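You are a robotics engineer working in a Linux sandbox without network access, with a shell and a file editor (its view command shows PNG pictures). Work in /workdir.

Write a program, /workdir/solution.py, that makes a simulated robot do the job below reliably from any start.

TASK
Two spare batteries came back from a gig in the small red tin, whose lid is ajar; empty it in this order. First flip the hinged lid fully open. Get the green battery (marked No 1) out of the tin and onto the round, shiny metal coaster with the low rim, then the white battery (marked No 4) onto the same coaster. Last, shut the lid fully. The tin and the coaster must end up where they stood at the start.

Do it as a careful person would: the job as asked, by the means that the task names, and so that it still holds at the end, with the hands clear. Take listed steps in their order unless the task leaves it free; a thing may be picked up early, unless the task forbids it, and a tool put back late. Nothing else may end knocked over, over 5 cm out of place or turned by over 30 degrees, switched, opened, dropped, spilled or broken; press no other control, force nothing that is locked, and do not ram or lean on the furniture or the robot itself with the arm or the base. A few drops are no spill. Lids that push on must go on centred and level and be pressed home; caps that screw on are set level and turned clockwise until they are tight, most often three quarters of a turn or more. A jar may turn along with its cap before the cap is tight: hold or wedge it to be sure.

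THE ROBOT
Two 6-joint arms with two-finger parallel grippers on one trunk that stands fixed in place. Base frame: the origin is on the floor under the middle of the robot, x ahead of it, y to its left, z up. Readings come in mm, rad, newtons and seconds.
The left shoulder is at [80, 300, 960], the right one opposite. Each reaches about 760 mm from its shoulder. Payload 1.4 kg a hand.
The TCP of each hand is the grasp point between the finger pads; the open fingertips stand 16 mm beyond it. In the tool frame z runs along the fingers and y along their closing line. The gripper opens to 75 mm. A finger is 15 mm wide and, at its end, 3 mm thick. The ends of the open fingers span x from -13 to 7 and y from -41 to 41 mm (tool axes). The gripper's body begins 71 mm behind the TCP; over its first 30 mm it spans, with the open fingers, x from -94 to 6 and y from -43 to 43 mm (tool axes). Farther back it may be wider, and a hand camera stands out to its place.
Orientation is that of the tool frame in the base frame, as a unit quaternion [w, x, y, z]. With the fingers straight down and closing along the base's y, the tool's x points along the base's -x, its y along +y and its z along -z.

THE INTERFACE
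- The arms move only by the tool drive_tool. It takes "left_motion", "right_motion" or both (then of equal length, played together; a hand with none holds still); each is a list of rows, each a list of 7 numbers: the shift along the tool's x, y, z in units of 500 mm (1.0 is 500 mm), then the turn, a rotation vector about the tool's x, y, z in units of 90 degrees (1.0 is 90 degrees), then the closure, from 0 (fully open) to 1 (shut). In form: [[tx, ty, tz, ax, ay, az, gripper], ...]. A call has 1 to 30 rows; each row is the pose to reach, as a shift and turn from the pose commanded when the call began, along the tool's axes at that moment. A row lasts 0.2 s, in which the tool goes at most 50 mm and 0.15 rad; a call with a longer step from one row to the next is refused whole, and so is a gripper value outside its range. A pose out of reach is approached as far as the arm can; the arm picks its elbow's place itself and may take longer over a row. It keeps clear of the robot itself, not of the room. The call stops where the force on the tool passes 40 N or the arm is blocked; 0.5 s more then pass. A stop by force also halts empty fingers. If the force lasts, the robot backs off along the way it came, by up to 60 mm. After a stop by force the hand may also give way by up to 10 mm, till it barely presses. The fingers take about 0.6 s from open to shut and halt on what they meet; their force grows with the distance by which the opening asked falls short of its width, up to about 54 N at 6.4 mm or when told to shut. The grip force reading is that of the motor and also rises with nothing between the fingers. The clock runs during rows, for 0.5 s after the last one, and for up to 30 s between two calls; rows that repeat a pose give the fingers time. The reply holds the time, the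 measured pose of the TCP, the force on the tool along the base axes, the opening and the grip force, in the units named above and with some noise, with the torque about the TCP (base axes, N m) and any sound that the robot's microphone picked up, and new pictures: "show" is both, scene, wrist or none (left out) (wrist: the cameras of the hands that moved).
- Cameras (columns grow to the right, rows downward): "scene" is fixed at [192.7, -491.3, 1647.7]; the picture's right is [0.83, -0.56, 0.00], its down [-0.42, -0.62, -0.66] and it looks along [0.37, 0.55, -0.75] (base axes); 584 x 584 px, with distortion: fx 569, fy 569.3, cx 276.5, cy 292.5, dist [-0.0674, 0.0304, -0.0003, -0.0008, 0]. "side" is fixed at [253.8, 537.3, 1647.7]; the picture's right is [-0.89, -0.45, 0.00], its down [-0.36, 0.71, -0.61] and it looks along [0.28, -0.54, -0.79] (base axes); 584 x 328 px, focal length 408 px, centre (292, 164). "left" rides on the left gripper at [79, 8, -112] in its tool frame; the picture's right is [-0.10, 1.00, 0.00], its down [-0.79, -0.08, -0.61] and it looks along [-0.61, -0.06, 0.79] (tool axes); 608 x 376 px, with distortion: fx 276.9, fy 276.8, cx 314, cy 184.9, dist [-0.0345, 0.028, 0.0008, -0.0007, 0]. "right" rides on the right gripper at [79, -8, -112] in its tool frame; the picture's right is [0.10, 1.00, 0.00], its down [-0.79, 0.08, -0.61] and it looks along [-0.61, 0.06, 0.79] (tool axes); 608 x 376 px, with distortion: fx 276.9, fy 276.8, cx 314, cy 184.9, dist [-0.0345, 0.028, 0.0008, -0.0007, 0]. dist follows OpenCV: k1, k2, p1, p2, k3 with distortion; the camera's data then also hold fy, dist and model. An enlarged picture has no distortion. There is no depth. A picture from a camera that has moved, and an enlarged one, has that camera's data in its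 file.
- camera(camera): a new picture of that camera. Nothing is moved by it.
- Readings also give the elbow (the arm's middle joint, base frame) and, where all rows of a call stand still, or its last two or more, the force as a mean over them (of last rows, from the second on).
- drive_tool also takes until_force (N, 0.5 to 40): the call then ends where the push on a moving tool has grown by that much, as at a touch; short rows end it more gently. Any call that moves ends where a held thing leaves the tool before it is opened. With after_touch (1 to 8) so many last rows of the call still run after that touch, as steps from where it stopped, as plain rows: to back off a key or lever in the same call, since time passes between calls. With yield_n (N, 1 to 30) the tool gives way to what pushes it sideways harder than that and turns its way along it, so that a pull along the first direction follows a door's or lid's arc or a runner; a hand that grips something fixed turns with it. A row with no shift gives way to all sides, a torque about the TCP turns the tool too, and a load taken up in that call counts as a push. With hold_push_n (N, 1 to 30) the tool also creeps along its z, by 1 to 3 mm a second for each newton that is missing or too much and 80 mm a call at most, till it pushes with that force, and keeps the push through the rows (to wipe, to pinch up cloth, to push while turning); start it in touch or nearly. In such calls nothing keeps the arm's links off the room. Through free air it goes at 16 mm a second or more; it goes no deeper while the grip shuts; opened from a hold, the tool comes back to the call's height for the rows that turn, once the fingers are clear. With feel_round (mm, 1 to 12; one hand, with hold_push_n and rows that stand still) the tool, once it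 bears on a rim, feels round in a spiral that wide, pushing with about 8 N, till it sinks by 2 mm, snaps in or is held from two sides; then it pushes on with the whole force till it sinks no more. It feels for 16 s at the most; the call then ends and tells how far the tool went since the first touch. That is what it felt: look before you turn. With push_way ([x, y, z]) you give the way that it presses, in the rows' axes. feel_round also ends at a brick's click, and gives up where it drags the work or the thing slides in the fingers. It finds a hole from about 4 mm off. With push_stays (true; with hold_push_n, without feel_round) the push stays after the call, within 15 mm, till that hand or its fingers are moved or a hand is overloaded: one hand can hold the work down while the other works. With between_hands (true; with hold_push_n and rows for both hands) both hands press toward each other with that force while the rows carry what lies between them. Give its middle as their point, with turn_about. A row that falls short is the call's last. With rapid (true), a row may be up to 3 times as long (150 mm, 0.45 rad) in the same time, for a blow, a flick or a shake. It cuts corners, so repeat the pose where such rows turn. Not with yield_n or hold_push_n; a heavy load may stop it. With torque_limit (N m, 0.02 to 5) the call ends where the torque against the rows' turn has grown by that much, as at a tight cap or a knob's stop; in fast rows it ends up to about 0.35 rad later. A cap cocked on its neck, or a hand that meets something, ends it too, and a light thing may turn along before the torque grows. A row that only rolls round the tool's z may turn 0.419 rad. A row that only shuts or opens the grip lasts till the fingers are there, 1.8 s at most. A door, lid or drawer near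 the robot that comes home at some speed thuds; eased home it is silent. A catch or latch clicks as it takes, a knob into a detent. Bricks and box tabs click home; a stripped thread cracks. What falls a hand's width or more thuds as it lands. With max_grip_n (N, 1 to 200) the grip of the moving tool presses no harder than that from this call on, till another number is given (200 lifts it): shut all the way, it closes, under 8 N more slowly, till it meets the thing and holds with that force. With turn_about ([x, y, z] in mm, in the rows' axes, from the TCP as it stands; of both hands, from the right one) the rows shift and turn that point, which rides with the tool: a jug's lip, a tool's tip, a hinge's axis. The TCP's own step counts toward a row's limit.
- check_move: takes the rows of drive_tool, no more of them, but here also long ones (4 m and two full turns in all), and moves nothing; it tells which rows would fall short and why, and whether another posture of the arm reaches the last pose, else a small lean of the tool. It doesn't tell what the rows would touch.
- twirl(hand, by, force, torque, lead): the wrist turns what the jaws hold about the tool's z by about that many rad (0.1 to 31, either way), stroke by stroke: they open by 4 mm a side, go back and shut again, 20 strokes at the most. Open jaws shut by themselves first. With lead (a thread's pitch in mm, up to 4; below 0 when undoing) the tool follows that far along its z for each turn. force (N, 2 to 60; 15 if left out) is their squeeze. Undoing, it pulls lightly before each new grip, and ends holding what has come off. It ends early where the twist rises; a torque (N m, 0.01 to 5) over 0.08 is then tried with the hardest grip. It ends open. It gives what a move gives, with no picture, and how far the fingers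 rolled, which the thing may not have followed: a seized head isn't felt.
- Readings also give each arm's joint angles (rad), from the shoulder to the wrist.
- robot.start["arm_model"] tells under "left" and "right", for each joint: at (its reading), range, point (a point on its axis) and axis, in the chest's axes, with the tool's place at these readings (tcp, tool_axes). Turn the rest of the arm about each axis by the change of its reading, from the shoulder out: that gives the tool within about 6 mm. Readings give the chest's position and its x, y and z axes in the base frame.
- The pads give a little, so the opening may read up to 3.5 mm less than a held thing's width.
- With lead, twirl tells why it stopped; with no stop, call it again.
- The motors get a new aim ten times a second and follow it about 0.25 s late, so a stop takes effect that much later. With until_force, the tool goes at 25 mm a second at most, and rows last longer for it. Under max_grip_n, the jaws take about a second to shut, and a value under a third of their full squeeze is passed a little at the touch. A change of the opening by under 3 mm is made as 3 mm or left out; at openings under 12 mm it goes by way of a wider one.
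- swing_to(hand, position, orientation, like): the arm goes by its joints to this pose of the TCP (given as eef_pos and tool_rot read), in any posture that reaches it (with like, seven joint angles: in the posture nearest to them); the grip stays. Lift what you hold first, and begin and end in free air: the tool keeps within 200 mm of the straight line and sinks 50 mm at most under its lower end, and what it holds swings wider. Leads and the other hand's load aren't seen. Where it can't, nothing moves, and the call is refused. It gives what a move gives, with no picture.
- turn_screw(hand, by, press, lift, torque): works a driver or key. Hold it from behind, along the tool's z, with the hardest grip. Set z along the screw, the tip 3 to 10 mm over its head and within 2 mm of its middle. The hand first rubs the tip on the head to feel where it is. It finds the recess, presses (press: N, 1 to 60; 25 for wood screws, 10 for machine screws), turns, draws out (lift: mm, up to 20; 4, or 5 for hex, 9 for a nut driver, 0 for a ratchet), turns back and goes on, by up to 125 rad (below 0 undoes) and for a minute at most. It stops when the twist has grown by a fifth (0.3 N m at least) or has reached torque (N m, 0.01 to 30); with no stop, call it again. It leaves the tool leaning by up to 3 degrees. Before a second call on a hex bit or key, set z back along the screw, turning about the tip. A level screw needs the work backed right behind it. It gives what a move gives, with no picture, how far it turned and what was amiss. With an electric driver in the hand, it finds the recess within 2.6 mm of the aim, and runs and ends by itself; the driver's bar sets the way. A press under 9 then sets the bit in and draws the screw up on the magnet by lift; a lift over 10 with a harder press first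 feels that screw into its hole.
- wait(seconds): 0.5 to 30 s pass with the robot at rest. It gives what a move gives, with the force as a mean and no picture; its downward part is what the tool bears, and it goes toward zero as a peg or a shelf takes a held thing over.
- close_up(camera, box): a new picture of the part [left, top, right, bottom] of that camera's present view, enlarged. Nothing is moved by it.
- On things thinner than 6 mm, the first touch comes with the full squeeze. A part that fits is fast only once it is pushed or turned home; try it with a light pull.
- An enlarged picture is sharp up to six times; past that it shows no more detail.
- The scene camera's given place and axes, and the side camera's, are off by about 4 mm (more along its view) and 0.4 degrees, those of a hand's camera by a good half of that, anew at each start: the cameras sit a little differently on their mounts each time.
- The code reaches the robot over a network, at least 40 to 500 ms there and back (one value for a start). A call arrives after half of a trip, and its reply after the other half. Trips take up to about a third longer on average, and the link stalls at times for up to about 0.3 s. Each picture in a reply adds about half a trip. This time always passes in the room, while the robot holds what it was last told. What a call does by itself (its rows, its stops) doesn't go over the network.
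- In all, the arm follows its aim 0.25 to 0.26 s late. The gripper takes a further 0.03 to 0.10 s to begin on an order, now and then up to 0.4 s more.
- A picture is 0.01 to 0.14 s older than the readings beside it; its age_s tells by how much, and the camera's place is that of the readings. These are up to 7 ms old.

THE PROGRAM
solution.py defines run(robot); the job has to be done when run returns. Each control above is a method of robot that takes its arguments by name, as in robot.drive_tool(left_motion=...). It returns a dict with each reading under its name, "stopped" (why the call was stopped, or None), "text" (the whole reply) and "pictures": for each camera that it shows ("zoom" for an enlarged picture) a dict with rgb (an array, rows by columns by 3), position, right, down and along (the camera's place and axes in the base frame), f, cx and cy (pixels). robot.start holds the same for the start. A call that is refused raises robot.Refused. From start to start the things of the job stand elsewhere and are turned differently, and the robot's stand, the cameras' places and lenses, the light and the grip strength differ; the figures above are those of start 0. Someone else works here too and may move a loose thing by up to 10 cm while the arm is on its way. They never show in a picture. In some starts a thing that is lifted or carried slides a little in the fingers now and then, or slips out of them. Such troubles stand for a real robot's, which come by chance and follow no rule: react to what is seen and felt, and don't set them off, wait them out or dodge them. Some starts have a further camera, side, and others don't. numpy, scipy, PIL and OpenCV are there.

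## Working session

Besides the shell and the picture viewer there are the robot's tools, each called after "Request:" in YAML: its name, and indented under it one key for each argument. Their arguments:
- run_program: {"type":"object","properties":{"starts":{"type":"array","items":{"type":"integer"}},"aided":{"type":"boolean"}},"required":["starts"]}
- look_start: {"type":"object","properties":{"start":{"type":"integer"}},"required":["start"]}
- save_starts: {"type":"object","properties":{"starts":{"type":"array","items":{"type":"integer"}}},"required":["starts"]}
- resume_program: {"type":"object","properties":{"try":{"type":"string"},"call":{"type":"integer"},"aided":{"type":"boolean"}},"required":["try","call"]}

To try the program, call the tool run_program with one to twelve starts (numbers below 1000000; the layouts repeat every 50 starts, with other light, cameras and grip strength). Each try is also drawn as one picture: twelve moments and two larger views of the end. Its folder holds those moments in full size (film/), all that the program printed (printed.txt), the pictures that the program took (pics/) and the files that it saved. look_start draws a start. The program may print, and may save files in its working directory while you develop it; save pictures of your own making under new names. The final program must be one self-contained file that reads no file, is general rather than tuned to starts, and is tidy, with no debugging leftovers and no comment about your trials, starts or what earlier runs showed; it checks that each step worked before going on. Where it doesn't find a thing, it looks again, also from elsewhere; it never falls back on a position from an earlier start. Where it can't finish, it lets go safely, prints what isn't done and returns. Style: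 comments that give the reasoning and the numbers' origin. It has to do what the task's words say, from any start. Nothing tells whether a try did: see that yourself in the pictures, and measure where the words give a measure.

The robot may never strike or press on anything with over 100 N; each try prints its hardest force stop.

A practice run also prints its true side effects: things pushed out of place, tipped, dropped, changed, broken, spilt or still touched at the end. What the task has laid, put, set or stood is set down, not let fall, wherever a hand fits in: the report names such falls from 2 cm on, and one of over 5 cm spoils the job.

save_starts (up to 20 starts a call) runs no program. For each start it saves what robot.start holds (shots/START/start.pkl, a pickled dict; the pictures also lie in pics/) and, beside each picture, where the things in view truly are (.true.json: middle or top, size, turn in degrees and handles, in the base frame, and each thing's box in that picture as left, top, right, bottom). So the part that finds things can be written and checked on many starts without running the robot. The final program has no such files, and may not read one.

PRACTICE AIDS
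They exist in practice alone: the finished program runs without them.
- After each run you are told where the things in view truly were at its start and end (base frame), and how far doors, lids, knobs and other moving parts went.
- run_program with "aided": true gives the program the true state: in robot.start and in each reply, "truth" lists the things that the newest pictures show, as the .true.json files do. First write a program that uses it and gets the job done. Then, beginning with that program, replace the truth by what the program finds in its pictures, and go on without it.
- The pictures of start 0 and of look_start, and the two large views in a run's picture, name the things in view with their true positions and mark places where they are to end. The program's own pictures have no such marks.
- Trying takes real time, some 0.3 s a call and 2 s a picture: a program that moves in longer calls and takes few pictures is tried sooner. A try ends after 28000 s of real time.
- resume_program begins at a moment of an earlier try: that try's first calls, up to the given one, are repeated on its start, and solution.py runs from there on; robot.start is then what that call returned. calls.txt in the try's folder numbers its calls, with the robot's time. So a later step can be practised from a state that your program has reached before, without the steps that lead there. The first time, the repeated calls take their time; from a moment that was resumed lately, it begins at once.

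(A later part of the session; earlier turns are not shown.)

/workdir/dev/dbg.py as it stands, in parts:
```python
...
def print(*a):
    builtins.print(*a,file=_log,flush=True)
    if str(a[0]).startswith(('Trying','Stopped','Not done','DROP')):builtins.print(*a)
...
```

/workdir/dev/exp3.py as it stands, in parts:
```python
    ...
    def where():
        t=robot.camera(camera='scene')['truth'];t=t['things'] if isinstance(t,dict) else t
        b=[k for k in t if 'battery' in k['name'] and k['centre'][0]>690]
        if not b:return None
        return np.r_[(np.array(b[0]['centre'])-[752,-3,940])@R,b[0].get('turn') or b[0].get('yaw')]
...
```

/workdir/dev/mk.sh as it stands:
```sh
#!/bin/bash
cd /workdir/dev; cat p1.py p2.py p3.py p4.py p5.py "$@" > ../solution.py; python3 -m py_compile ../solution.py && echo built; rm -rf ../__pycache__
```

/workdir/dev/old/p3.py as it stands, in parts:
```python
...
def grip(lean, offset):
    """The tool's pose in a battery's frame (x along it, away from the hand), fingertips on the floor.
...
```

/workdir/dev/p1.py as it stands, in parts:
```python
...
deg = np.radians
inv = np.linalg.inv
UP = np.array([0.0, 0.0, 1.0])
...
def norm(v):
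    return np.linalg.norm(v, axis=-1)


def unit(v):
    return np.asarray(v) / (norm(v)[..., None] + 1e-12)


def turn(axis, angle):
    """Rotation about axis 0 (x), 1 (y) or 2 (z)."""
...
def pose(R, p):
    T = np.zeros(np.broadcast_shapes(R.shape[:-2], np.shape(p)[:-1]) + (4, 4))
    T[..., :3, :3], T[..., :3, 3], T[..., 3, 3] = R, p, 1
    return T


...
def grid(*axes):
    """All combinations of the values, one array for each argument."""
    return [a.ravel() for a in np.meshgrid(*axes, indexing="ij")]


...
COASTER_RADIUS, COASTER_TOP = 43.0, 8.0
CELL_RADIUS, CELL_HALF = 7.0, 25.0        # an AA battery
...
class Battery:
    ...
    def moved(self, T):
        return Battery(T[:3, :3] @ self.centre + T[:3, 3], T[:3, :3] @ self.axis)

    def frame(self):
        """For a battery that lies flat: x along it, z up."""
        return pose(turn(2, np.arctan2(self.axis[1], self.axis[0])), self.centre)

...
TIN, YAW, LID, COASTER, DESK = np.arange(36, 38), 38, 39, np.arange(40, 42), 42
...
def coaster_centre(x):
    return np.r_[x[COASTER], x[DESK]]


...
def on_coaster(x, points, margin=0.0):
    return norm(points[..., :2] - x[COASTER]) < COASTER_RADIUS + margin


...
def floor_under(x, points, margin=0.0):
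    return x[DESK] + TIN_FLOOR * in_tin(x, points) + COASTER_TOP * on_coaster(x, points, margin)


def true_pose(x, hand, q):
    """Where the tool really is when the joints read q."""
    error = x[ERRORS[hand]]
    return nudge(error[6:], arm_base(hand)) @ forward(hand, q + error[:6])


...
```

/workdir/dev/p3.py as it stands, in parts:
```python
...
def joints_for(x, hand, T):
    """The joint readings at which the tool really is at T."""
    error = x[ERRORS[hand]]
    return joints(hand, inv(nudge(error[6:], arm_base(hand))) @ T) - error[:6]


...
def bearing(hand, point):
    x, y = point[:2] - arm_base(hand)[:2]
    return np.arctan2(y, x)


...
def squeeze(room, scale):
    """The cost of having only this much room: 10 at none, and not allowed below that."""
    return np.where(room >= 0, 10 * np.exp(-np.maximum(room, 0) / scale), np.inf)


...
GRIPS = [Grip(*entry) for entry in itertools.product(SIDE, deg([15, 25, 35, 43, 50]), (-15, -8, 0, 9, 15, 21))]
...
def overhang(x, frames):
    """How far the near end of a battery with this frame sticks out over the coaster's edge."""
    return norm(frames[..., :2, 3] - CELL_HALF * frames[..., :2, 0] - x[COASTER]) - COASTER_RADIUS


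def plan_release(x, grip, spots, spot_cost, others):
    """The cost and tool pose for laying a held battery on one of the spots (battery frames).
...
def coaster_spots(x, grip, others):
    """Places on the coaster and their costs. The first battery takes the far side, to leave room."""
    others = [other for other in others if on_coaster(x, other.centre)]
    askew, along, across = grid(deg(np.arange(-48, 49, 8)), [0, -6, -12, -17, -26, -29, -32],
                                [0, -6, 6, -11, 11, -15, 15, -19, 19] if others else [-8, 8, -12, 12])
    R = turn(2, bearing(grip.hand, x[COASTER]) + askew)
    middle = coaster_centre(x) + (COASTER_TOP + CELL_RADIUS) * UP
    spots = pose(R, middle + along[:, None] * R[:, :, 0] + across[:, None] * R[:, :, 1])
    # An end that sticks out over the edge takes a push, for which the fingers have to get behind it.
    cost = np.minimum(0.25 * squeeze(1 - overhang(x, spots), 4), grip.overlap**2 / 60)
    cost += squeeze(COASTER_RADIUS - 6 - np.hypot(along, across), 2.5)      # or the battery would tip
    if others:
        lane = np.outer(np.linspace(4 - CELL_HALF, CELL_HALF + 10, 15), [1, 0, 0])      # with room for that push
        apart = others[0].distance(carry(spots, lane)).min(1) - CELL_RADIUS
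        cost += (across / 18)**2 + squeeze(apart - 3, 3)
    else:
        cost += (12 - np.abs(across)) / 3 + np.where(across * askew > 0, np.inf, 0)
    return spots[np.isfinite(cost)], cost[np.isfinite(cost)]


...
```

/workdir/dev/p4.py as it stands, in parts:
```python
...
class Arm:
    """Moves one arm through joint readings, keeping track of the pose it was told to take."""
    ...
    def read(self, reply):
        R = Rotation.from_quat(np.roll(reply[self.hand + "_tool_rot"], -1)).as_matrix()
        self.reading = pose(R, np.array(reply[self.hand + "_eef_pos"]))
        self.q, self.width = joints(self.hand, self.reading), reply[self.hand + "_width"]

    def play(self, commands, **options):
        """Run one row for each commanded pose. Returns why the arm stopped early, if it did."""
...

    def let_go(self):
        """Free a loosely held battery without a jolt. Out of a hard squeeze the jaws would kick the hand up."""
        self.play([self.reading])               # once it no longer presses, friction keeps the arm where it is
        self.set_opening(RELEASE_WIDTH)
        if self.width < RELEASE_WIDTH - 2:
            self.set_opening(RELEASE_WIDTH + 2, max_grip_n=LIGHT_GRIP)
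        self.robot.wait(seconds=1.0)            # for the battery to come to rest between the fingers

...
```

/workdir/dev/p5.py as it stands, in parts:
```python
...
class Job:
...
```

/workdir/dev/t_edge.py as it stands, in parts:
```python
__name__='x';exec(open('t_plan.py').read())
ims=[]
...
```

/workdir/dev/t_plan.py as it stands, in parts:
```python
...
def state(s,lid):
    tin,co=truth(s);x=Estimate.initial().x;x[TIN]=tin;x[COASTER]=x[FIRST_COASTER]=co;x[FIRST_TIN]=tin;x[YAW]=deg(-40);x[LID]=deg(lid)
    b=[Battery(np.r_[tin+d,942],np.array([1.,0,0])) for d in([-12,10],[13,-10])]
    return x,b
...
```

```bash
cd /workdir/dev; cat > t_two.py <<'E'
__name__='x';exec(open('t_plan.py').read())
def gname(g):
    k=GRIPS.index(g)%30;return '%s%d/%d'%(g.hand[0],(15,25,35,43,50)[k//6],(-15,-8,0,9,15,21)[k%6])
def best(x,oth,only=None):
    out=[]
    for g in GRIPS:
        if g.overlap>30 and only is not None:continue
        S,C=coaster_spots(x,g,oth)
        if only is not None:
            S,C=spots_for(x,g,only)
        c,T=plan_release(x,g,S,C,oth);out.append((c+g.cost,g,T))
    c,g,T=min(out,key=lambda o:o[0])
    if T is None:return None,'NONE'
    nb=g.battery.moved(T);B=T@inv(g.pose);tw=np.arcsin(B[2,1])
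    fall=nb.centre[2]-floor_under(x,nb.centre)-7;nb.centre[2]-=fall;nb.axis=unit(nb.axis*[1,1,0])
    side=unit(np.cross(UP,nb.axis));nb.centre+=fall*np.tan(tw)*side
    d=nb.centre-coaster_centre(x);ask=np.degrees(np.arctan2(nb.axis[1],nb.axis[0])-bearing(g.hand,x[COASTER]))
    s=f'{gname(g)} c{c:.1f} ({d@nb.axis:.0f},{d@side:.0f}) a{ask:.0f} t{np.degrees(tw):.0f} f{fall:.1f} e{joints_for(x,g.hand,T)[2]:.2f}'
    oh=overhang(x,nb.frame())
    if oh>2:nb.centre+=min(oh+5,g.overlap+4)*0.9*nb.axis
    return nb,s
def spots_for(x,grip,ac):
    askew,along,across=grid(deg(np.arange(-48,49,8)),[0,-6,-12,-17,-26,-29,-32,-35],[-ac,ac])
    R=turn(2,bearing(grip.hand,x[COASTER])+askew);middle=coaster_centre(x)+(COASTER_TOP+CELL_RADIUS)*UP
    spots=pose(R,middle+along[:,None]*R[:,:,0]+across[:,None]*R[:,:,1])
    cost=np.minimum(0.25*squeeze(1-overhang(x,spots),4),grip.overlap**2/60)
    cost+=squeeze(COASTER_RADIUS-6-np.hypot(along,across),2.5)+np.where(across*askew>0,np.inf,0)
    return spots[np.isfinite(cost)],cost[np.isfinite(cost)]
if __name__=='x' and len(sys.argv)>1:
  for s in map(int,sys.argv[1:]):
    x,_=state(s,114);print(s,x[COASTER].round())
    for ac in (12,8,4,0):
        nb,o=best(x,[],ac);print('  ',ac,o,'||',best(x,[nb])[1],flush=True)
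E
time python3 t_two.py 12 48 26 0 7
```

```text
12 [752.  -3.]
   12 r50/21 c13.3 (-29,-12) a24 t-35 f1.3 e0.57 || r50/21 c11.5 (-26,15) a24 t-40 f0.0 e0.67
   8 r50/21 c12.1 (-32,-8) a32 t-40 f0.0 e0.64 || r50/21 c12.6 (-26,19) a32 t-40 f0.0 e0.78
   4 r50/21 c11.3 (-32,-4) a32 t-40 f0.0 e0.67 || r50/21 c14.1 (-26,19) a24 t-40 f0.0 e0.70
   0 r50/21 c11.0 (-32,-0) a32 t-40 f0.0 e0.71 || r50/21 c19.1 (-26,19) a24 t-40 f0.0 e0.70
48 [767.   9.]
   12 r50/21 c17.8 (-32,-12) a32 t-50 f0.0 e0.60 || r50/21 c13.7 (-26,15) a32 t-45 f0.0 e0.60
   8 r50/21 c16.2 (-32,-8) a32 t-50 f0.0 e0.65 || r50/21 c14.6 (-26,19) a32 t-45 f0.0 e0.64
   4 r50/21 c14.4 (-32,-4) a32 t-45 f0.4 e0.67 || r50/21 c15.8 (-26,19) a32 t-45 f0.0 e0.64
   0 r50/21 c14.0 (-32,-0) a32 t-45 f0.4 e0.70 || r50/21 c19.8 (-26,19) a32 t-45 f0.0 e0.64
26 [ 780. -130.]
   12 r50/21 c10.8 (-29,-12) a24 t-35 f0.5 e0.63 || r50/21 c10.3 (-26,15) a24 t-31 f0.0 e0.65
   8 r50/21 c10.1 (-29,-8) a24 t-35 f0.5 e0.66 || r50/21 c11.5 (-26,19) a24 t-31 f0.0 e0.67
   4 r50/21 c9.8 (-29,-4) a24 t-35 f0.5 e0.69 || r50/21 c13.0 (-26,19) a24 t-35 f0.0 e0.78
   0 r50/21 c9.5 (-29,-0) a24 t-31 f0.0 e0.59 || r50/21 c17.6 (-26,19) a24 t-35 f0.0 e0.78
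0 [734. -16.]
   12 r50/21 c9.5 (-29,-12) a24 t-31 f0.0 e0.66 || r50/21 c9.8 (-26,15) a24 t-31 f0.0 e0.78
   8 r50/21 c8.9 (-29,-8) a24 t-31 f0.0 e0.69 || r50/21 c11.0 (-26,19) a24 t-26 f0.0 e0.67
   4 r50/21 c8.6 (-29,-4) a24 t-31 f0.0 e0.71 || r50/21 c12.6 (-26,19) a24 t-31 f0.0 e0.80
   0 r50/21 c8.4 (-29,-0) a24 t-31 f0.0 e0.74 || r50/21 c17.4 (-26,19) a24 t-35 f0.0 e0.88
7 [737. -31.]
   12 r50/21 c9.2 (-29,-12) a24 t-31 f0.0 e0.71 || r50/21 c9.5 (-26,15) a24 t-26 f0.0 e0.70
   8 r50/21 c8.7 (-29,-8) a24 t-31 f0.0 e0.73 || r50/21 c10.7 (-26,19) a24 t-26 f0.0 e0.72
   4 r50/21 c8.4 (-29,-4) a24 t-31 f0.0 e0.76 || r50/21 c12.5 (-26,19) a24 t-31 f0.0 e0.84
   0 r50/21 c8.3 (-29,0) a24 t-31 f0.0 e0.78 || r50/21 c17.4 (-26,19) a24 t-35 f0.0 e0.92
real	0m20.447s
user	0m18.512s
sys	0m1.795s
```

```bash
cd /workdir/dev; mkdir -p old/v8 && cp p?.py old/v8/; python3 - <<'E'
import re
s=open('p4.py').read()
s=s.replace('''    def let_go(self):
        """Free a loosely held battery without a jolt. Out of a hard squeeze the jaws would kick the hand up."""
        self.play([self.reading])               # once it no longer presses, friction keeps the arm where it is
''','''    def come_to_rest(self):
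        """Near full stretch the elbow may hunt for 10 s after a new command, and the hand bobs by 3 mm with it."""
        last = np.inf
        for _ in range(15):
            angles = np.array(self.robot.wait(seconds=0.5)[self.hand + "_joint angles"])
            if np.abs(angles - last).max() < 0.005:     # they are read in steps of 0.002 rad
                return
            last = angles

    def let_go(self):
        """Free a loosely held battery without a jolt. Out of a hard squeeze the jaws would kick the hand up."""
        self.play([self.reading])               # once it no longer presses, friction keeps the arm where it is
        self.come_to_rest()
''')
open('p4.py','w').write(s)
s=open('p3.py').read()
old=s[s.index('    askew, along, across = grid(deg(np.arange(-48, 49, 8))'):s.index('    R = turn(2, bearing(grip.hand, x[COASTER]) + askew)')]
new='''    aside = np.array([0, 6, 11, 15, 19, 22] if others else [4, 8, 12])
    askew, along, across = grid(deg(np.arange(-48, 49, 8)), [0, -6, -12, -17, -26, -29, -32, -35],
                                np.union1d(aside, -aside))
'''
s=s.replace(old,new)
s=s.replace('''        cost += (12 - np.abs(across)) / 3 + np.where(across * askew > 0, np.inf, 0)
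''','''        # Near the edge it is let go from a twisted hand, and may roll 25 mm further toward that side.
        cost += np.abs(np.where(along < -20, 4, 12) - np.abs(across)) / 3 + np.where(across * askew > 0, np.inf, 0)
''')
open('p3.py','w').write(s)
E
cat > inj6.py <<'E'

# truth after each part of a lay on the coaster
def _where(job,colour):
    t=job.robot.camera(camera='scene').get('truth');t=t['things'] if isinstance(t,dict) else t
    co=[k['centre'] for k in t if 'coaster' in k['name']];b=_G['laid']
    bs=[k for k in t if 'battery' in k['name']]
    if not co or not bs:return 'unseen'
    R=turn(2,np.arctan2(b.axis[1],b.axis[0]))
    return ' '.join('(%.0f,%.0f,%.0f|%.0f)'%(*((np.array(k['centre'])-np.r_[co[0][:2],948])@R),(k.get('turn') or k.get('yaw') or 0)%180) for k in sorted(bs,key=lambda k:norm(np.array(k['centre'])-b.centre)) if norm(np.array(k['centre'])-co[0])<120)
_lg=Arm.let_go
def _letgo(self):
    j=_G['job'];_G['laid']=self.held.moved(true_pose(j.x,self.hand,self.q));_G['on']=on_coaster(j.x,_G['laid'].centre,5)
    if _G['on']:print('ROLL down',_where(j,None),'z %.1f e %.2f t %.1f'%(self.reading[2,3],self.q[2],self.t))
    _lg(self)
    if _G['on']:print('ROLL free',_where(j,None),'z %.1f t %.1f'%(self.reading[2,3],self.t))
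Arm.let_go=_letgo
_pi=Job.push_in
def _pushin(self,colour,grip,q):
    f0,s0=Arm.follow,Arm.set_opening
    def f(a,via,step):f0(a,via,step);print('ROLL move',_where(self,None),'z %.1f e %.2f'%(a.reading[2,3],a.q[2]))
    def s(a,w,**o):s0(a,w,**o);print('ROLL open',w,_where(self,None),'z %.1f'%a.reading[2,3])
    Arm.follow,Arm.set_opening=f,s
    try:return _pi(self,colour,grip,q)
    finally:Arm.follow,Arm.set_opening=f0,s0
Job.push_in=_pushin
E
./mk.sh dbg.py inj6.py; python3 t_carry.py 12 48 26 0 7 35 2>&1 | cut -c1-220
```

```text
built
12 [752  -3] | l43/-8 p8 →r50/21 p5 r8.6 tw -40 sl -0 fall 0.0 R 32>19 2.0s || l43/0 p3 →r50/21 p5 r11.2 tw -40 sl -0 fall 0.0 R 32>23 1.5s
48 [767   9] | l43/-8 p8 →r50/21 p5 r11.6 tw -45 sl -3 fall 0.4 R 32>19 1.7s || l43/0 p3 →r43/21 p3 r15.2 tw -45 sl -6 fall 1.3 R 31>22 1.4s
26 [ 780 -130] | r50/-8 p13 →r43/21 p3 r9.1 tw -40 sl -3 fall 0.4 R 32>19 1.4s || r50/-8 p8 →r43/21 p3 r11.7 tw -40 sl -3 fall 0.4 R 32>23 1.1s
0 [734 -16] | l43/-8 p8 →r50/21 p5 r5.8 tw -31 sl 0 fall 0.0 R 29>16 2.3s || l43/0 p3 →r43/21 p3 r11.5 tw -40 sl 0 fall 0.0 R 32>23 1.5s
7 [737 -31] | l43/-8 p8 →r50/21 p5 r5.7 tw -31 sl 0 fall 0.0 R 29>16 1.8s || l43/0 p3 →r43/21 p3 r11.2 tw -40 sl 0 fall 0.0 R 32>23 1.6s
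35 [764  -7] | l43/0 p8 →r50/21 p5 r10.0 tw -45 sl 0 fall 0.0 R 32>19 1.5s || l43/0 p3 →r50/21 p5 r12.8 tw -45 sl 0 fall 0.0 R 32>23 1.4s
```

Request:
run_program:
  starts: [712,726,551,748,535]
  aided: true

```text
start 712: the program ran to its end; ended at 490 s after 242 calls; force stops 0; side effects: none; picture: runs/069_start712/film.png
truly, at the start (base frame, mm): pick tin lid middle [621.0, 101.0, 971.0], turned to 29.6 degrees (shut 0.0, open 115.0); rechargeable battery middle [608.0, 110.0, 942.0], turned -90.0 degrees; metal coaster middle [752.0, -3.0, 937.0], turned 90.0 degrees; rechargeable battery middle [633.0, 90.0, 942.0], turned -90.0 degrees; clear key middle [620.0, 369.0, 946.0], slid to -0.0 (shut 0.0, open 2.0); keypad full stop key middle [620.0, 388.0, 946.0], slid to -0.0 (shut 0.0, open 2.0); keypad zero key middle [620.0, 416.0, 946.0], slid to -0.0 (shut 0.0, open 2.0); keypad enter key middle [640.0, 369.0, 947.0], slid to -0.0 (shut 0.0, open 2.0); keypad three key middle [640.0, 388.0, 947.0], slid to -0.0 (shut 0.0, open 2.0); keypad two key middle [640.0, 406.0, 947.0], slid to -0.0 (shut 0.0, open 2.0); right arrow key middle [620.0, 449.0, 946.0], slid to -0.0 (shut 0.0, open 2.0); keypad equals key middle [661.0, 369.0, 948.0], slid to -0.0 (shut 0.0, open 2.0); keypad one key middle [640.0, 425.0, 947.0], slid to -0.0 (shut 0.0, open 2.0); keypad six key middle [661.0, 388.0, 948.0], slid to -0.0 (shut 0.0, open 2.0); down arrow key middle [620.0, 468.0, 946.0], slid to -0.0 (shut 0.0, open 2.0); keypad five key middle [661.0, 406.0, 948.0], slid to -0.0 (shut 0.0, open 2.0)
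truly, at the end (base frame, mm): pick tin lid middle [617.0, 97.0, 954.0], turned to -0.0 degrees (shut 0.0, open 115.0); rechargeable battery middle [745.0, -21.0, 948.0], turned -35.0 degrees; metal coaster middle [752.0, -3.0, 937.0], turned 90.0 degrees; rechargeable battery middle [735.0, 5.0, 948.0], turned 112.0 degrees; clear key middle [620.0, 369.0, 946.0], slid to -0.0 (shut 0.0, open 2.0); keypad full stop key middle [620.0, 388.0, 946.0], slid to -0.0 (shut 0.0, open 2.0); keypad enter key middle [640.0, 369.0, 947.0], slid to -0.0 (shut 0.0, open 2.0); keypad zero key middle [620.0, 416.0, 946.0], slid to -0.0 (shut 0.0, open 2.0); keypad three key middle [640.0, 388.0, 947.0], slid to -0.0 (shut 0.0, open 2.0); keypad two key middle [640.0, 406.0, 947.0], slid to -0.0 (shut 0.0, open 2.0); keypad equals key middle [661.0, 369.0, 948.0], slid to -0.0 (shut 0.0, open 2.0); right arrow key middle [620.0, 449.0, 946.0], slid to -0.0 (shut 0.0, open 2.0); keypad one key middle [640.0, 425.0, 947.0], slid to -0.0 (shut 0.0, open 2.0); keypad six key middle [661.0, 388.0, 948.0], slid to -0.0 (shut 0.0, open 2.0); down arrow key middle [620.0, 468.0, 946.0], slid to -0.0 (shut 0.0, open 2.0); keypad five key middle [661.0, 406.0, 948.0], slid to -0.0 (shut 0.0, open 2.0)
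truly, parts that move: pick tin lid turns from 0 (shut) to 115 (open) degrees: 29.6 at the start, -0 to 114.9 on the way, -0 at the end; clear key slides from 0 (shut) to 2 (open) mm: -0 at the start, -0 to -0 on the way, -0 at the end; keypad full stop key slides from 0 (shut) to 2 (open) mm: -0 at the start, -0 to -0 on the way, -0 at the end; keypad zero key slides from 0 (shut) to 2 (open) mm: -0 at the start, -0 to -0 on the way, -0 at the end; keypad enter key slides from 0 (shut) to 2 (open) mm: -0 at the start, -0 to -0 on the way, -0 at the end; keypad three key slides from 0 (shut) to 2 (open) mm: -0 at the start, -0 to -0 on the way, -0 at the end; keypad two key slides from 0 (shut) to 2 (open) mm: -0 at the start, -0 to -0 on the way, -0 at the end; right arrow key slides from 0 (shut) to 2 (open) mm: -0 at the start, -0 to -0 on the way, -0 at the end
Trying again: the fingers closed to 0 mm instead of on the white battery

start 726: the program ran to its end; ended at 455 s after 213 calls; force stops 0; side effects: none; picture: runs/069_start726/film.png
truly, at the start (base frame, mm): pick tin lid middle [621.0, 1.0, 971.0], turned to 29.6 degrees (shut 0.0, open 115.0); rechargeable battery middle [608.0, 10.0, 942.0], turned -90.0 degrees; metal coaster middle [780.0, -130.0, 937.0], turned -59.0 degrees; rechargeable battery middle [633.0, -10.0, 942.0], turned -90.0 degrees; keypad zero key middle [620.0, 316.0, 946.0], slid to -0.0 (shut 0.0, open 2.0); keypad full stop key middle [620.0, 288.0, 946.0], slid to -0.0 (shut 0.0, open 2.0); clear key middle [620.0, 269.0, 946.0], slid to -0.0 (shut 0.0, open 2.0); right arrow key middle [620.0, 349.0, 946.0], slid to -0.0 (shut 0.0, open 2.0); down arrow key middle [620.0, 368.0, 946.0],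 slid to -0.0 (shut 0.0, open 2.0); left arrow key middle [620.0, 386.0, 946.0], slid to -0.0 (shut 0.0, open 2.0); keypad two key middle [640.0, 306.0, 947.0], slid to -0.0 (shut 0.0, open 2.0); keypad three key middle [640.0, 288.0, 947.0], slid to -0.0 (shut 0.0, open 2.0); keypad one key middle [640.0, 325.0, 947.0], slid to -0.0 (shut 0.0, open 2.0); keypad enter key middle [640.0, 269.0, 947.0], slid to -0.0 (shut 0.0, open 2.0); right control key middle [620.0, 416.0, 946.0], slid to -0.0 (shut 0.0, open 2.0); up arrow key middle [640.0, 368.0, 947.0], slid to -0.0 (shut 0.0, open 2.0)
truly, at the end (base frame, mm): pick tin lid middle [615.0, -5.0, 954.0], turned to -0.0 degrees (shut 0.0, open 115.0); rechargeable battery middle [773.0, -148.0, 948.0], turned -36.0 degrees; metal coaster middle [780.0, -130.0, 937.0], turned -59.0 degrees; rechargeable battery middle [759.0, -123.0, 948.0], turned -45.0 degrees; keypad full stop key middle [620.0, 288.0, 946.0], slid to -0.0 (shut 0.0, open 2.0); keypad zero key middle [620.0, 316.0, 946.0], slid to -0.0 (shut 0.0, open 2.0); clear key middle [620.0, 269.0, 946.0], slid to -0.0 (shut 0.0, open 2.0); right arrow key middle [620.0, 349.0, 946.0], slid to -0.0 (shut 0.0, open 2.0); down arrow key middle [620.0, 368.0, 946.0], slid to -0.0 (shut 0.0, open 2.0); left arrow key middle [620.0, 386.0, 946.0], slid to -0.0 (shut 0.0, open 2.0); keypad two key middle [640.0, 306.0, 947.0], slid to -0.0 (shut 0.0, open 2.0); keypad three key middle [640.0, 288.0, 947.0], slid to -0.0 (shut 0.0, open 2.0); keypad one key middle [640.0, 325.0, 947.0], slid to -0.0 (shut 0.0, open 2.0); keypad enter key middle [640.0, 269.0, 947.0], slid to -0.0 (shut 0.0, open 2.0); up arrow key middle [640.0, 368.0, 947.0], slid to -0.0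 (shut 0.0, open 2.0); right control key middle [620.0, 416.0, 946.0], slid to -0.0 (shut 0.0, open 2.0)
truly, parts that move: pick tin lid turns from 0 (shut) to 115 (open) degrees: 29.6 at the start, -0 to 115 on the way, -0 at the end; keypad zero key slides from 0 (shut) to 2 (open) mm: -0 at the start, -0 to -0 on the way, -0 at the end; keypad full stop key slides from 0 (shut) to 2 (open) mm: -0 at the start, -0 to -0 on the way, -0 at the end; clear key slides from 0 (shut) to 2 (open) mm: -0 at the start, -0 to -0 on the way, -0 at the end; right arrow key slides from 0 (shut) to 2 (open) mm: -0 at the start, -0 to -0 on the way, -0 at the end; down arrow key slides from 0 (shut) to 2 (open) mm: -0 at the start, -0 to -0 on the way, -0 at the end; left arrow key slides from 0 (shut) to 2 (open) mm: -0 at the start, -0 to -0 on the way, -0 at the end; keypad two key slides from 0 (shut) to 2 (open) mm: -0 at the start, -0 to -0 on the way, -0 at the end

start 551: the program ran to its end; ended at 454 s after 231 calls; force stops 0; side effects: none; picture: runs/069_start551/film.png
truly, at the start (base frame, mm): pick tin lid middle [621.0, 101.0, 971.0], turned to 29.6 degrees (shut 0.0, open 115.0); rechargeable battery middle [608.0, 110.0, 942.0], turned -90.0 degrees; metal coaster middle [777.0, -55.0, 937.0], turned -169.0 degrees; rechargeable battery middle [633.0, 90.0, 942.0], turned -90.0 degrees; clear key middle [620.0, 369.0, 946.0], slid to -0.0 (shut 0.0, open 2.0); keypad full stop key middle [620.0, 388.0, 946.0], slid to -0.0 (shut 0.0, open 2.0); keypad zero key middle [620.0, 416.0, 946.0], slid to -0.0 (shut 0.0, open 2.0); keypad enter key middle [640.0, 369.0, 947.0], slid to -0.0 (shut 0.0, open 2.0); keypad three key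 middle [640.0, 388.0, 947.0], slid to -0.0 (shut 0.0, open 2.0); keypad two key middle [640.0, 406.0, 947.0], slid to -0.0 (shut 0.0, open 2.0); right arrow key middle [620.0, 449.0, 946.0], slid to -0.0 (shut 0.0, open 2.0); keypad one key middle [640.0, 425.0, 947.0], slid to -0.0 (shut 0.0, open 2.0); keypad equals key middle [661.0, 369.0, 948.0], slid to -0.0 (shut 0.0, open 2.0); down arrow key middle [620.0, 468.0, 946.0], slid to -0.0 (shut 0.0, open 2.0); keypad six key middle [661.0, 388.0, 948.0], slid to -0.0 (shut 0.0, open 2.0); mouse pad middle [685.0, -301.0, 934.0], turned -90.0 degrees
truly, at the end (base frame, mm): pick tin lid middle [617.0, 97.0, 954.0], turned to -0.0 degrees (shut 0.0, open 115.0); rechargeable battery middle [770.0, -72.0, 948.0], turned -38.0 degrees; metal coaster middle [777.0, -55.0, 937.0], turned -169.0 degrees; rechargeable battery middle [761.0, -56.0, 948.0], turned -43.0 degrees; clear key middle [620.0, 369.0, 946.0], slid to -0.0 (shut 0.0, open 2.0); keypad full stop key middle [620.0, 388.0, 946.0], slid to -0.0 (shut 0.0, open 2.0); keypad enter key middle [640.0, 369.0, 947.0], slid to -0.0 (shut 0.0, open 2.0); keypad zero key middle [620.0, 416.0, 946.0], slid to -0.0 (shut 0.0, open 2.0); keypad three key middle [640.0, 388.0, 947.0], slid to -0.0 (shut 0.0, open 2.0); keypad two key middle [640.0, 406.0, 947.0], slid to -0.0 (shut 0.0, open 2.0); right arrow key middle [620.0, 449.0, 946.0], slid to -0.0 (shut 0.0, open 2.0); keypad equals key middle [661.0, 369.0, 948.0], slid to -0.0 (shut 0.0, open 2.0); keypad one key middle [640.0, 425.0, 947.0], slid to -0.0 (shut 0.0, open 2.0); keypad six key middle [661.0, 388.0, 948.0], slid to -0.0 (shut 0.0, open 2.0); down arrow key middle [620.0, 468.0, 946.0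], slid to -0.0 (shut 0.0, open 2.0); keypad five key middle [661.0, 406.0, 948.0], slid to -0.0 (shut 0.0, open 2.0)
truly, parts that move: pick tin lid turns from 0 (shut) to 115 (open) degrees: 29.6 at the start, -0 to 114.5 on the way, -0 at the end; clear key slides from 0 (shut) to 2 (open) mm: -0 at the start, -0 to -0 on the way, -0 at the end; keypad full stop key slides from 0 (shut) to 2 (open) mm: -0 at the start, -0 to -0 on the way, -0 at the end; keypad zero key slides from 0 (shut) to 2 (open) mm: -0 at the start, -0 to -0 on the way, -0 at the end; keypad enter key slides from 0 (shut) to 2 (open) mm: -0 at the start, -0 to -0 on the way, -0 at the end; keypad three key slides from 0 (shut) to 2 (open) mm: -0 at the start, -0 to -0 on the way, -0 at the end; keypad two key slides from 0 (shut) to 2 (open) mm: -0 at the start, -0 to -0 on the way, -0 at the end; right arrow key slides from 0 (shut) to 2 (open) mm: -0 at the start, -0 to -0 on the way, -0 at the end

start 748: the program ran to its end; ended at 552 s after 255 calls; force stops 0; side effects: none; picture: runs/069_start748/film.png
truly, at the start (base frame, mm): pick tin lid middle [621.0, 101.0, 971.0], turned to 29.6 degrees (shut 0.0, open 115.0); rechargeable battery middle [608.0, 110.0, 942.0], turned -90.0 degrees; metal coaster middle [767.0, 9.0, 937.0], turned -101.0 degrees; rechargeable battery middle [633.0, 90.0, 942.0], turned -90.0 degrees; clear key middle [620.0, 369.0, 946.0], slid to -0.0 (shut 0.0, open 2.0); keypad full stop key middle [620.0, 388.0, 946.0], slid to -0.0 (shut 0.0, open 2.0); keypad zero key middle [620.0, 416.0, 946.0], slid to -0.0 (shut 0.0, open 2.0); keypad enter key middle [640.0, 369.0, 947.0], slid to -0.0 (shut 0.0, open 2.0);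 keypad three key middle [640.0, 388.0, 947.0], slid to -0.0 (shut 0.0, open 2.0); keypad two key middle [640.0, 406.0, 947.0], slid to -0.0 (shut 0.0, open 2.0); right arrow key middle [620.0, 449.0, 946.0], slid to -0.0 (shut 0.0, open 2.0); keypad one key middle [640.0, 425.0, 947.0], slid to -0.0 (shut 0.0, open 2.0); keypad equals key middle [661.0, 369.0, 948.0], slid to -0.0 (shut 0.0, open 2.0); down arrow key middle [620.0, 468.0, 946.0], slid to -0.0 (shut 0.0, open 2.0); keypad six key middle [661.0, 388.0, 948.0], slid to -0.0 (shut 0.0, open 2.0); keypad five key middle [661.0, 406.0, 948.0], slid to -0.0 (shut 0.0, open 2.0)
truly, at the end (base frame, mm): pick tin lid middle [617.0, 97.0, 954.0], turned to -0.0 degrees (shut 0.0, open 115.0); rechargeable battery middle [760.0, -8.0, 948.0], turned -29.0 degrees; metal coaster middle [767.0, 9.0, 937.0], turned -101.0 degrees; rechargeable battery middle [744.0, 15.0, 948.0], turned -30.0 degrees; clear key middle [620.0, 369.0, 946.0], slid to -0.0 (shut 0.0, open 2.0); keypad full stop key middle [620.0, 388.0, 946.0], slid to -0.0 (shut 0.0, open 2.0); keypad enter key middle [640.0, 369.0, 947.0], slid to -0.0 (shut 0.0, open 2.0); keypad zero key middle [620.0, 416.0, 946.0], slid to -0.0 (shut 0.0, open 2.0); keypad three key middle [640.0, 388.0, 947.0], slid to -0.0 (shut 0.0, open 2.0); keypad two key middle [640.0, 406.0, 947.0], slid to -0.0 (shut 0.0, open 2.0); keypad equals key middle [661.0, 369.0, 948.0], slid to -0.0 (shut 0.0, open 2.0); right arrow key middle [620.0, 449.0, 946.0], slid to -0.0 (shut 0.0, open 2.0); keypad one key middle [640.0, 425.0, 947.0], slid to -0.0 (shut 0.0, open 2.0); keypad six key middle [661.0, 388.0, 948.0], slid to -0.0 (shut 0.0, open 2.0); down arrow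 key middle [620.0, 468.0, 946.0], slid to -0.0 (shut 0.0, open 2.0); keypad five key middle [661.0, 406.0, 948.0], slid to -0.0 (shut 0.0, open 2.0)
truly, parts that move: pick tin lid turns from 0 (shut) to 115 (open) degrees: 29.6 at the start, -0 to 115 on the way, -0 at the end; clear key slides from 0 (shut) to 2 (open) mm: -0 at the start, -0 to -0 on the way, -0 at the end; keypad full stop key slides from 0 (shut) to 2 (open) mm: -0 at the start, -0 to -0 on the way, -0 at the end; keypad zero key slides from 0 (shut) to 2 (open) mm: -0 at the start, -0 to -0 on the way, -0 at the end; keypad enter key slides from 0 (shut) to 2 (open) mm: -0 at the start, -0 to -0 on the way, -0 at the end; keypad three key slides from 0 (shut) to 2 (open) mm: -0 at the start, -0 to -0 on the way, -0 at the end; keypad two key slides from 0 (shut) to 2 (open) mm: -0 at the start, -0 to -0 on the way, -0 at the end; right arrow key slides from 0 (shut) to 2 (open) mm: -0 at the start, -0 to -0 on the way, -0 at the end
Trying again: the fingers closed to 0 mm instead of on the green battery
Trying again: the coaster was not seen where it was expected

start 535: the program ran to its end; ended at 461 s after 230 calls; force stops 0; side effects: none; picture: runs/069_start535/film.png
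truly, at the start (base frame, mm): pick tin lid middle [621.0, 101.0, 971.0], turned to 29.5 degrees (shut 0.0, open 115.0); rechargeable battery middle [608.0, 110.0, 942.0], turned -90.0 degrees; metal coaster middle [764.0, -7.0, 937.0], turned 118.0 degrees; rechargeable battery middle [633.0, 89.0, 942.0], turned -90.0 degrees; clear key middle [620.0, 369.0, 946.0], slid to -0.0 (shut 0.0, open 2.0); keypad full stop key middle [620.0, 388.0, 946.0], slid to -0.0 (shut 0.0, open 2.0); keypad zero key middle [620.0, 416.0, 946.0], slid to -0.0 (shut 0.0, open 2.0); keypad enter key middle [640.0, 369.0, 947.0], slid to -0.0 (shut 0.0, open 2.0); keypad three key middle [640.0, 388.0, 947.0], slid to -0.0 (shut 0.0, open 2.0); keypad two key middle [640.0, 406.0, 947.0], slid to -0.0 (shut 0.0, open 2.0); right arrow key middle [620.0, 449.0, 946.0], slid to -0.0 (shut 0.0, open 2.0); keypad equals key middle [661.0, 369.0, 948.0], slid to -0.0 (shut 0.0, open 2.0); keypad one key middle [640.0, 425.0, 947.0], slid to -0.0 (shut 0.0, open 2.0); down arrow key middle [620.0, 468.0, 946.0], slid to -0.0 (shut 0.0, open 2.0); keypad six key middle [661.0, 388.0, 948.0], slid to -0.0 (shut 0.0, open 2.0); mouse pad middle [685.0, -301.0, 934.0], turned -90.0 degrees
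truly, at the end (base frame, mm): pick tin lid middle [617.0, 97.0, 954.0], turned to -0.0 degrees (shut 0.0, open 115.0); rechargeable battery middle [764.0, -27.0, 948.0], turned -37.0 degrees; metal coaster middle [764.0, -7.0, 937.0], turned 118.0 degrees; rechargeable battery middle [746.0, -8.0, 948.0], turned -43.0 degrees; clear key middle [620.0, 369.0, 946.0], slid to -0.0 (shut 0.0, open 2.0); keypad full stop key middle [620.0, 388.0, 946.0], slid to -0.0 (shut 0.0, open 2.0); keypad enter key middle [640.0, 369.0, 947.0], slid to -0.0 (shut 0.0, open 2.0); keypad zero key middle [620.0, 416.0, 946.0], slid to -0.0 (shut 0.0, open 2.0); keypad three key middle [640.0, 388.0, 947.0], slid to -0.0 (shut 0.0, open 2.0); keypad two key middle [640.0, 406.0, 947.0], slid to -0.0 (shut 0.0, open 2.0); keypad equals key middle [661.0, 369.0, 948.0], slid to -0.0 (shut 0.0, open 2.0); right arrow key middle [620.0, 449.0, 946.0], slid to -0.0 (shut 0.0, open 2.0); keypad one key middle [640.0, 425.0, 947.0], slid to -0.0 (shut 0.0, open 2.0); keypad six key middle [661.0, 388.0, 948.0], slid to -0.0 (shut 0.0, open 2.0); down arrow key middle [620.0, 468.0, 946.0], slid to -0.0 (shut 0.0, open 2.0); keypad five key middle [661.0, 406.0, 948.0], slid to -0.0 (shut 0.0, open 2.0)
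truly, parts that move: pick tin lid turns from 0 (shut) to 115 (open) degrees: 29.5 at the start, -0 to 115 on the way, -0 at the end; clear key slides from 0 (shut) to 2 (open) mm: -0 at the start, -0 to -0 on the way, -0 at the end; keypad full stop key slides from 0 (shut) to 2 (open) mm: -0 at the start, -0 to -0 on the way, -0 at the end; keypad zero key slides from 0 (shut) to 2 (open) mm: -0 at the start, -0 to -0 on the way, -0 at the end; keypad enter key slides from 0 (shut) to 2 (open) mm: -0 at the start, -0 to -0 on the way, -0 at the end; keypad three key slides from 0 (shut) to 2 (open) mm: -0 at the start, -0 to -0 on the way, -0 at the end; keypad two key slides from 0 (shut) to 2 (open) mm: -0 at the start, -0 to -0 on the way, -0 at the end; right arrow key slides from 0 (shut) to 2 (open) mm: -0 at the start, -0 to -0 on the way, -0 at the end
Trying again: the coaster was not seen where it was expected
```

```bash
cd /workdir; for s in 712 726 551 748 535; do echo == $s; awk '/^LAY/{l=$0} /^ROLL down/{print l} /^ROLL/{print}' runs/069_start$s/log.txt | cut -c1-95 | sed 's/^ROLL//'; done
```

```text
== 712
LAY green cost 10.2 at [740.1 -32.  948.5] yaw 55 twist -45 slope 0
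 down (-35,-4,0|145) z 941.6 e 0.56 t 184.2
 free (-33,-5,0|145) z 942.7 t 189.1
 open 27.0 (-33,-5,0|145) z 943.3
 move (-33,-5,0|145) z 942.9 e 0.82
 open 0.0 (-33,-5,0|145) z 941.2
 move (-33,-5,0|145) z 941.5 e 0.82
 move (-33,-5,0|145) z 938.1 e 0.82
 move (-19,-4,0|145) z 935.3 e 0.42
 move (-19,-4,0|145) z 939.0 e 0.62
LAY white cost 14.0 at [724.2   2.5 948.3] yaw 24 twist -40 slope -3
 down (26,-14,1|114) (14,13,0|145) z 957.5 e 0.52 t 394.1
 free (26,-14,0|114) (14,13,0|145) z 960.7 t 400.3
 open 27.0 (26,-14,0|114) (14,13,0|145) z 960.2
 move (26,-14,0|114) (14,13,0|145) z 960.1 e 0.76
 open 0.0 (26,-14,0|114) (14,13,0|145) z 957.8
 move (26,-14,0|114) (14,13,0|145) z 956.4 e 0.77
 move (26,-14,0|114) (14,13,0|145) z 955.4 e 0.78
 move (26,-14,0|114) (14,13,0|145) z 953.0 e 0.77
 move (12,-14,0|112) (14,13,0|145) z 956.9 e 0.44
 move (12,-14,0|112) (14,13,0|145) z 951.0 e 0.61
== 726
LAY green cost 10.1 at [ 765.9 -164.2  948.4] yaw 53 twist -45 slope -0
 down (-29,-6,0|143) z 948.0 e 0.63 t 168.2
 free (-31,-6,0|143) z 949.7 t 182.6
 open 27.0 (-31,-6,0|143) z 950.5
 move (-31,-6,0|143) z 950.6 e 0.84
 open 0.0 (-31,-6,0|143) z 947.2
 move (-31,-6,0|143) z 947.5 e 0.85
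 move (-19,-5,0|144) z 947.4 e 0.56
 move (-19,-5,0|144) z 942.9 e 0.65
LAY white cost 11.8 at [ 749.8 -140.3  948.7] yaw 45 twist -40 slope -3
 down (-25,20,1|134) (-18,-8,0|144) z 948.2 e 0.70 t 340.1
 free (-25,19,0|135) (-18,-8,0|144) z 949.3 t 346.0
 open 27.0 (-25,19,0|135) (-18,-8,0|144) z 950.2
 move (-25,19,0|135) (-18,-8,0|144) z 950.2 e 0.92
 open 0.0 (-25,19,0|135) (-18,-8,0|144) z 946.3
 move (-25,19,0|135) (-18,-8,0|144) z 946.6 e 0.90
 move (-10,20,0|135) (-18,-8,0|144) z 946.9 e 0.63
 move (-10,20,0|135) (-18,-8,0|144) z 942.6 e 0.76
== 551
LAY green cost 9.9 at [767.4 -84.7 948.8] yaw 51 twist -45 slope 0
 down (-35,-5,0|140) z 951.0 e 0.67 t 180.9
 free (-34,-6,0|140) z 949.2 t 185.8
 open 27.0 (-34,-6,0|140) z 952.8
 move (-34,-6,0|140) z 952.7 e 0.92
 open 0.0 (-34,-6,0|140) z 947.7
 move (-34,-6,0|140) z 949.1 e 0.90
 move (-18,-5,0|142) z 949.0 e 0.63
 move (-18,-5,0|142) z 943.6 e 0.74
LAY white cost 13.5 at [753.1 -65.  949.3] yaw 51 twist -45 slope -3
 down (-27,17,1|137) (-18,-5,0|142) z 951.1 e 0.63 t 344.5
 free (-26,13,0|137) (-18,-5,0|142) z 951.1 t 351.1
 open 27.0 (-26,13,0|137) (-18,-5,0|142) z 953.1
 move (-26,13,0|137) (-18,-5,0|142) z 953.0 e 0.91
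 open 0.0 (-26,13,0|137) (-18,-5,0|142) z 948.7
 move (-26,13,0|137) (-18,-5,0|142) z 951.6 e 0.88
 move (-26,13,0|137) (-18,-5,0|142) z 946.4 e 0.89
 move (-26,13,0|137) (-18,-5,0|142) z 947.2 e 0.88
 move (-11,12,0|137) (-18,-5,0|142) z 949.7 e 0.58
 move (-11,12,0|137) (-18,-5,0|142) z 943.5 e 0.70
== 748
LAY green cost 11.8 at [752.6 -19.5 949.2] yaw 56 twist -45 slope -3
 down (-37,-5,0|160) z 954.9 e 0.60 t 243.1
 free (-36,-4,0|146) z 956.6 t 248.6
 open 27.0 (-36,-4,0|146) z 957.6
 move (-36,-4,0|146) z 957.7 e 0.87
 open 0.0 (-36,-4,0|146) z 953.9
 move (-36,-4,0|146) z 953.6 e 0.86
 move (-18,-4,0|150) z 954.7 e 0.53
 move (-18,-4,0|150) z 948.5 e 0.68
LAY white cost 17.3 at [734.7   1.7 949.3] yaw 56 twist -45 slope -6
 down (-28,21,1|135) (-18,-4,0|151) z 955.1 e 0.57 t 425.3
 free (-27,22,0|146) (-18,-4,0|151) z 956.4 t 432.6
 open 27.0 (-27,22,0|146) (-18,-4,0|151) z 958.3
 move (-27,22,0|146) (-18,-4,0|151) z 957.9 e 0.85
 open 0.0 (-27,22,0|146) (-18,-4,0|151) z 957.8
 move (-27,22,0|146) (-18,-4,0|151) z 957.9 e 0.85
 move (-27,22,0|146) (-18,-4,0|151) z 955.4 e 0.84
 move (-10,22,0|149) (-18,-4,0|151) z 955.9 e 0.46
 move (-8,22,0|150) (-18,-4,0|151) z 949.5 e 0.64
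== 535
LAY green cost 8.7 at [746.6 -37.5 949.6] yaw 55 twist -40 slope -0
 down (-33,-4,0|144) z 967.4 e 0.64 t 191.2
 free (-32,-10,0|144) z 972.5 t 196.4
 open 27.0 (-32,-10,0|144) z 969.3
 move (-32,-10,0|144) z 969.2 e 0.87
 open 0.0 (-32,-10,0|144) z 967.7
 move (-32,-10,0|144) z 967.9 e 0.86
 move (-32,-10,0|144) z 966.8 e 0.86
 move (-18,-11,0|143) z 967.1 e 0.57
 move (-17,-11,0|143) z 961.0 e 0.69
LAY white cost 9.0 at [732.4 -17.2 949.4] yaw 47 twist -40 slope -0
 down (-29,13,0|136) (-15,-13,0|143) z 967.4 e 0.62 t 359.3
 free (-30,13,0|136) (-15,-13,0|143) z 966.2 t 365.1
 open 27.0 (-30,13,0|136) (-15,-13,0|143) z 969.3
 move (-30,13,0|136) (-15,-13,0|143) z 968.7 e 0.90
 open 0.0 (-30,13,0|136) (-15,-13,0|143) z 967.3
 move (-30,13,0|136) (-15,-13,0|143) z 965.7 e 0.89
 move (-13,12,0|137) (-15,-13,0|143) z 964.9 e 0.63
 move (-13,12,0|137) (-15,-14,0|143) z 960.1 e 0.76
```

```bash
cd /workdir; for s in 712 748 535; do echo == $s; grep -v "^ROLL" runs/069_start$s/log.txt | grep -B9 -A14 "^Trying" | grep -v "^    \(left\|right\) to" | cut -c1-135; done
```

```text
== 712
  [57] fit tin left q 0.00 s 0.0 tin [623.5  99.3] yaw -39.9 lid 115.0 co [755.7  -4.1] desk 933.1 0.1s
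  [58] fit coaster left q 0.00 s 0.0 tin [623.5  99.3] yaw -39.9 lid 115.0 co [755.7  -4.1] desk 933.1 0.1s
  [59] white 1.08 mat [588.4  -3.9 940.1] yaw 2 true [586.  -2. 940.] 0.7s
PICK white cost 2.9 w 32.0 at [560.6  -4.7 949.2]
    open 32.0 -> 31.5 t 317.7
    open 0.0 -> 0.0 t 329.6
    open 32.0 -> 32.0 t 330.9
Trying again: the fingers closed to 0 mm instead of on the white battery
  [60] fit coaster left q 1.00 s 1.1 tin [623.5  99.1] yaw -39.9 lid 115.0 co [755.7  -4.1] desk 933.0 0.1s
  [61] green 0.91 coaster [748.9 -22.6 948. ] yaw 56 true [745. -21. 948.] 0.4s
  [62] fit tin left q 0.99 s 1.2 tin [623.4  99. ] yaw -39.9 lid 115.2 co [755.8  -4.1] desk 933.0 0.1s
  [63] fit tin left q 0.81 s 1.0 tin [623.4  99. ] yaw -39.8 lid 115.3 co [755.8  -4.2] desk 932.9 0.1s
  [64] fit coaster left q 1.00 s 0.6 tin [623.5  99. ] yaw -39.8 lid 115.3 co [755.7  -4.1] desk 932.9 0.1s
  [65] white 0.76 mat [550.2  35.3 939.9] yaw -71 true [545.  46. 940.] 0.6s
PLAN left 43/21 -> left 43/21 1.5s
  [66] fit coaster left q 0.96 s 0.7 tin [623.4  99. ] yaw -39.7 lid 115.3 co [755.7  -4.1] desk 932.9 0.1s
  [67] green 0.83 coaster [749.  -22.3 947.9] yaw 54 true [745. -21. 948.] 0.4s
== 748
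  [33] fit coaster right q 0.00 s 0.0 tin [620.2 101.8] yaw -39.7 lid 114.4 co [767.2   9. ] desk 933.7 0.1s
  [34] green 0.92 mat [598.5   4.6 940.7] yaw 2 true [598.   4. 940.] 0.4s
PICK green cost 5.0 w 32.0 at [569.8   3.9 949. ]
    open 32.0 -> 32.0 t 166.8
    open 0.0 -> 0.0 t 180.6
    open 32.0 -> 32.0 t 182.0
Trying again: the fingers closed to 0 mm instead of on the green battery
  [35] fit tin right q 1.00 s 1.4 tin [620.4 101.9] yaw -39.6 lid 114.6 co [767.3   9.1] desk 933.7 0.1s
  [36] fit tin right q 1.00 s 1.7 tin [620.5 102.1] yaw -39.5 lid 114.6 co [767.4   9.1] desk 933.6 0.1s
  [37] fit coaster right q 0.83 s 1.8 tin [620.7 102. ] yaw -39.5 lid 114.6 co [767.4   9.2] desk 933.7 0.1s
  [38] green 0.69 mat [543.4 -40.2 940.7] yaw 30 true [539. -40. 940.] 0.3s
PLAN right 50/21 -> right 50/21 1.3s
  [39] fit coaster right q 1.00 s 2.5 tin [620.6 101.9] yaw -39.5 lid 114.6 co [767.4   9.1] desk 933.8 0.0s
  [40] fit tin right q 0.98 s 0.8 tin [620.5 101.9] yaw -39.5 lid 114.7 co [767.4   9.1] desk 933.9 0.1s
  [41] fit tin right q 0.99 s 1.1 tin [620.6 102. ] yaw -39.5 lid 114.8 co [767.4   9.1] desk 933.8 0.1s
--
  [79] fit tin left q 1.00 s 1.0 tin [620.4 100.2] yaw -38.5 lid 0.2 co [768.   10.5] desk 933.4 0.1s
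Done: shut the lid
  [80] fit coaster left q 0.49 s 1.2 tin [619.7  99.3] yaw -38.7 lid 0.2 co [768.7  10.5] desk 933.4 0.2s
  [81] fit coaster scene q 1.00 s 0.1 tin [620.4 100.1] yaw -38.5 lid 0.2 co [767.8   9.5] desk 933.4 0.1s
Trying again: the coaster was not seen where it was expected
  [82] fit coaster left q 1.00 s 0.9 tin [620.4  99.4] yaw -38.6 lid 0.2 co [767.8   9.5] desk 933.4 0.1s
  [83] green 0.92 coaster [759.9  -7.4 948.4] yaw 64 true [760.  -8. 948.] 0.3s
  [84] white 0.97 coaster [744.9  13.8 948.4] yaw 56 true [744.  15. 948.] 0.6s
  [85] fit coaster left q 1.00 s 1.6 tin [620.4  99.3] yaw -38.6 lid 0.2 co [767.8   9.5] desk 933.4 0.1s
  [86] green 0.94 coaster [759.9  -7.3 948.4] yaw 63 true [760.  -8. 948.] 0.3s
  [87] white 0.97 coaster [743.9  15.5 948.4] yaw 61 true [744.  15. 948.] 0.6s
Done: see that both batteries still lie on the coaster
== 535
  [25] green 0.94 mat [589.7  -3.6 941.7] yaw -13 true [591.  -2. 940.] 0.2s
PLAN right 50/21 -> right 50/21 1.1s
  [26] fit tin right q 0.75 s 2.9 tin [619.1 100.1] yaw -39.9 lid 114.5 co [763.   -7.8] desk 935.1 0.1s
  [27] fit coaster right q 0.64 s 1.2 tin [618.9 100.1] yaw -39.8 lid 114.5 co [763.7  -7.5] desk 935.6 0.1s
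  [28] fit coaster scene q 1.00 s 0.2 tin [619.1 100. ] yaw -39.9 lid 114.5 co [763.   -7.9] desk 935.0 0.1s
Trying again: the coaster was not seen where it was expected
  [29] fit tin right q 0.80 s 1.9 tin [618.5  99. ] yaw -39.9 lid 114.3 co [762.5  -8.7] desk 934.9 0.1s
  [30] fit tin right q 0.95 s 1.4 tin [618.3  98.8] yaw -39.9 lid 114.5 co [762.3  -8.9] desk 934.8 0.1s
  [31] fit coaster right q 0.00 s 0.0 tin [618.3  98.8] yaw -39.9 lid 114.5 co [762.3  -8.9] desk 934.8 0.1s
  [32] green 0.94 mat [588.8  -4.4 941.8] yaw -16 true [591.  -2. 940.] 0.3s
PLAN right 50/21 -> right 50/21 1.5s
  [33] fit coaster right q 1.00 s 1.1 tin [618.1  98.8] yaw -40.0 lid 114.5 co [762.   -9.1] desk 934.7 0.1s
  [34] fit tin right q 0.75 s 0.8 tin [618.   98.9] yaw -39.8 lid 114.4 co [762.   -9.2] desk 934.7 0.1s
  [35] fit tin right q 0.97 s 1.1 tin [618.   98.8] yaw -39.8 lid 114.6 co [761.9  -9.2] desk 934.6 0.1s
  [36] fit coaster right q 0.00 s 0.0 tin [618.   98.8] yaw -39.8 lid 114.6 co [761.9  -9.2] desk 934.6 0.0s
```

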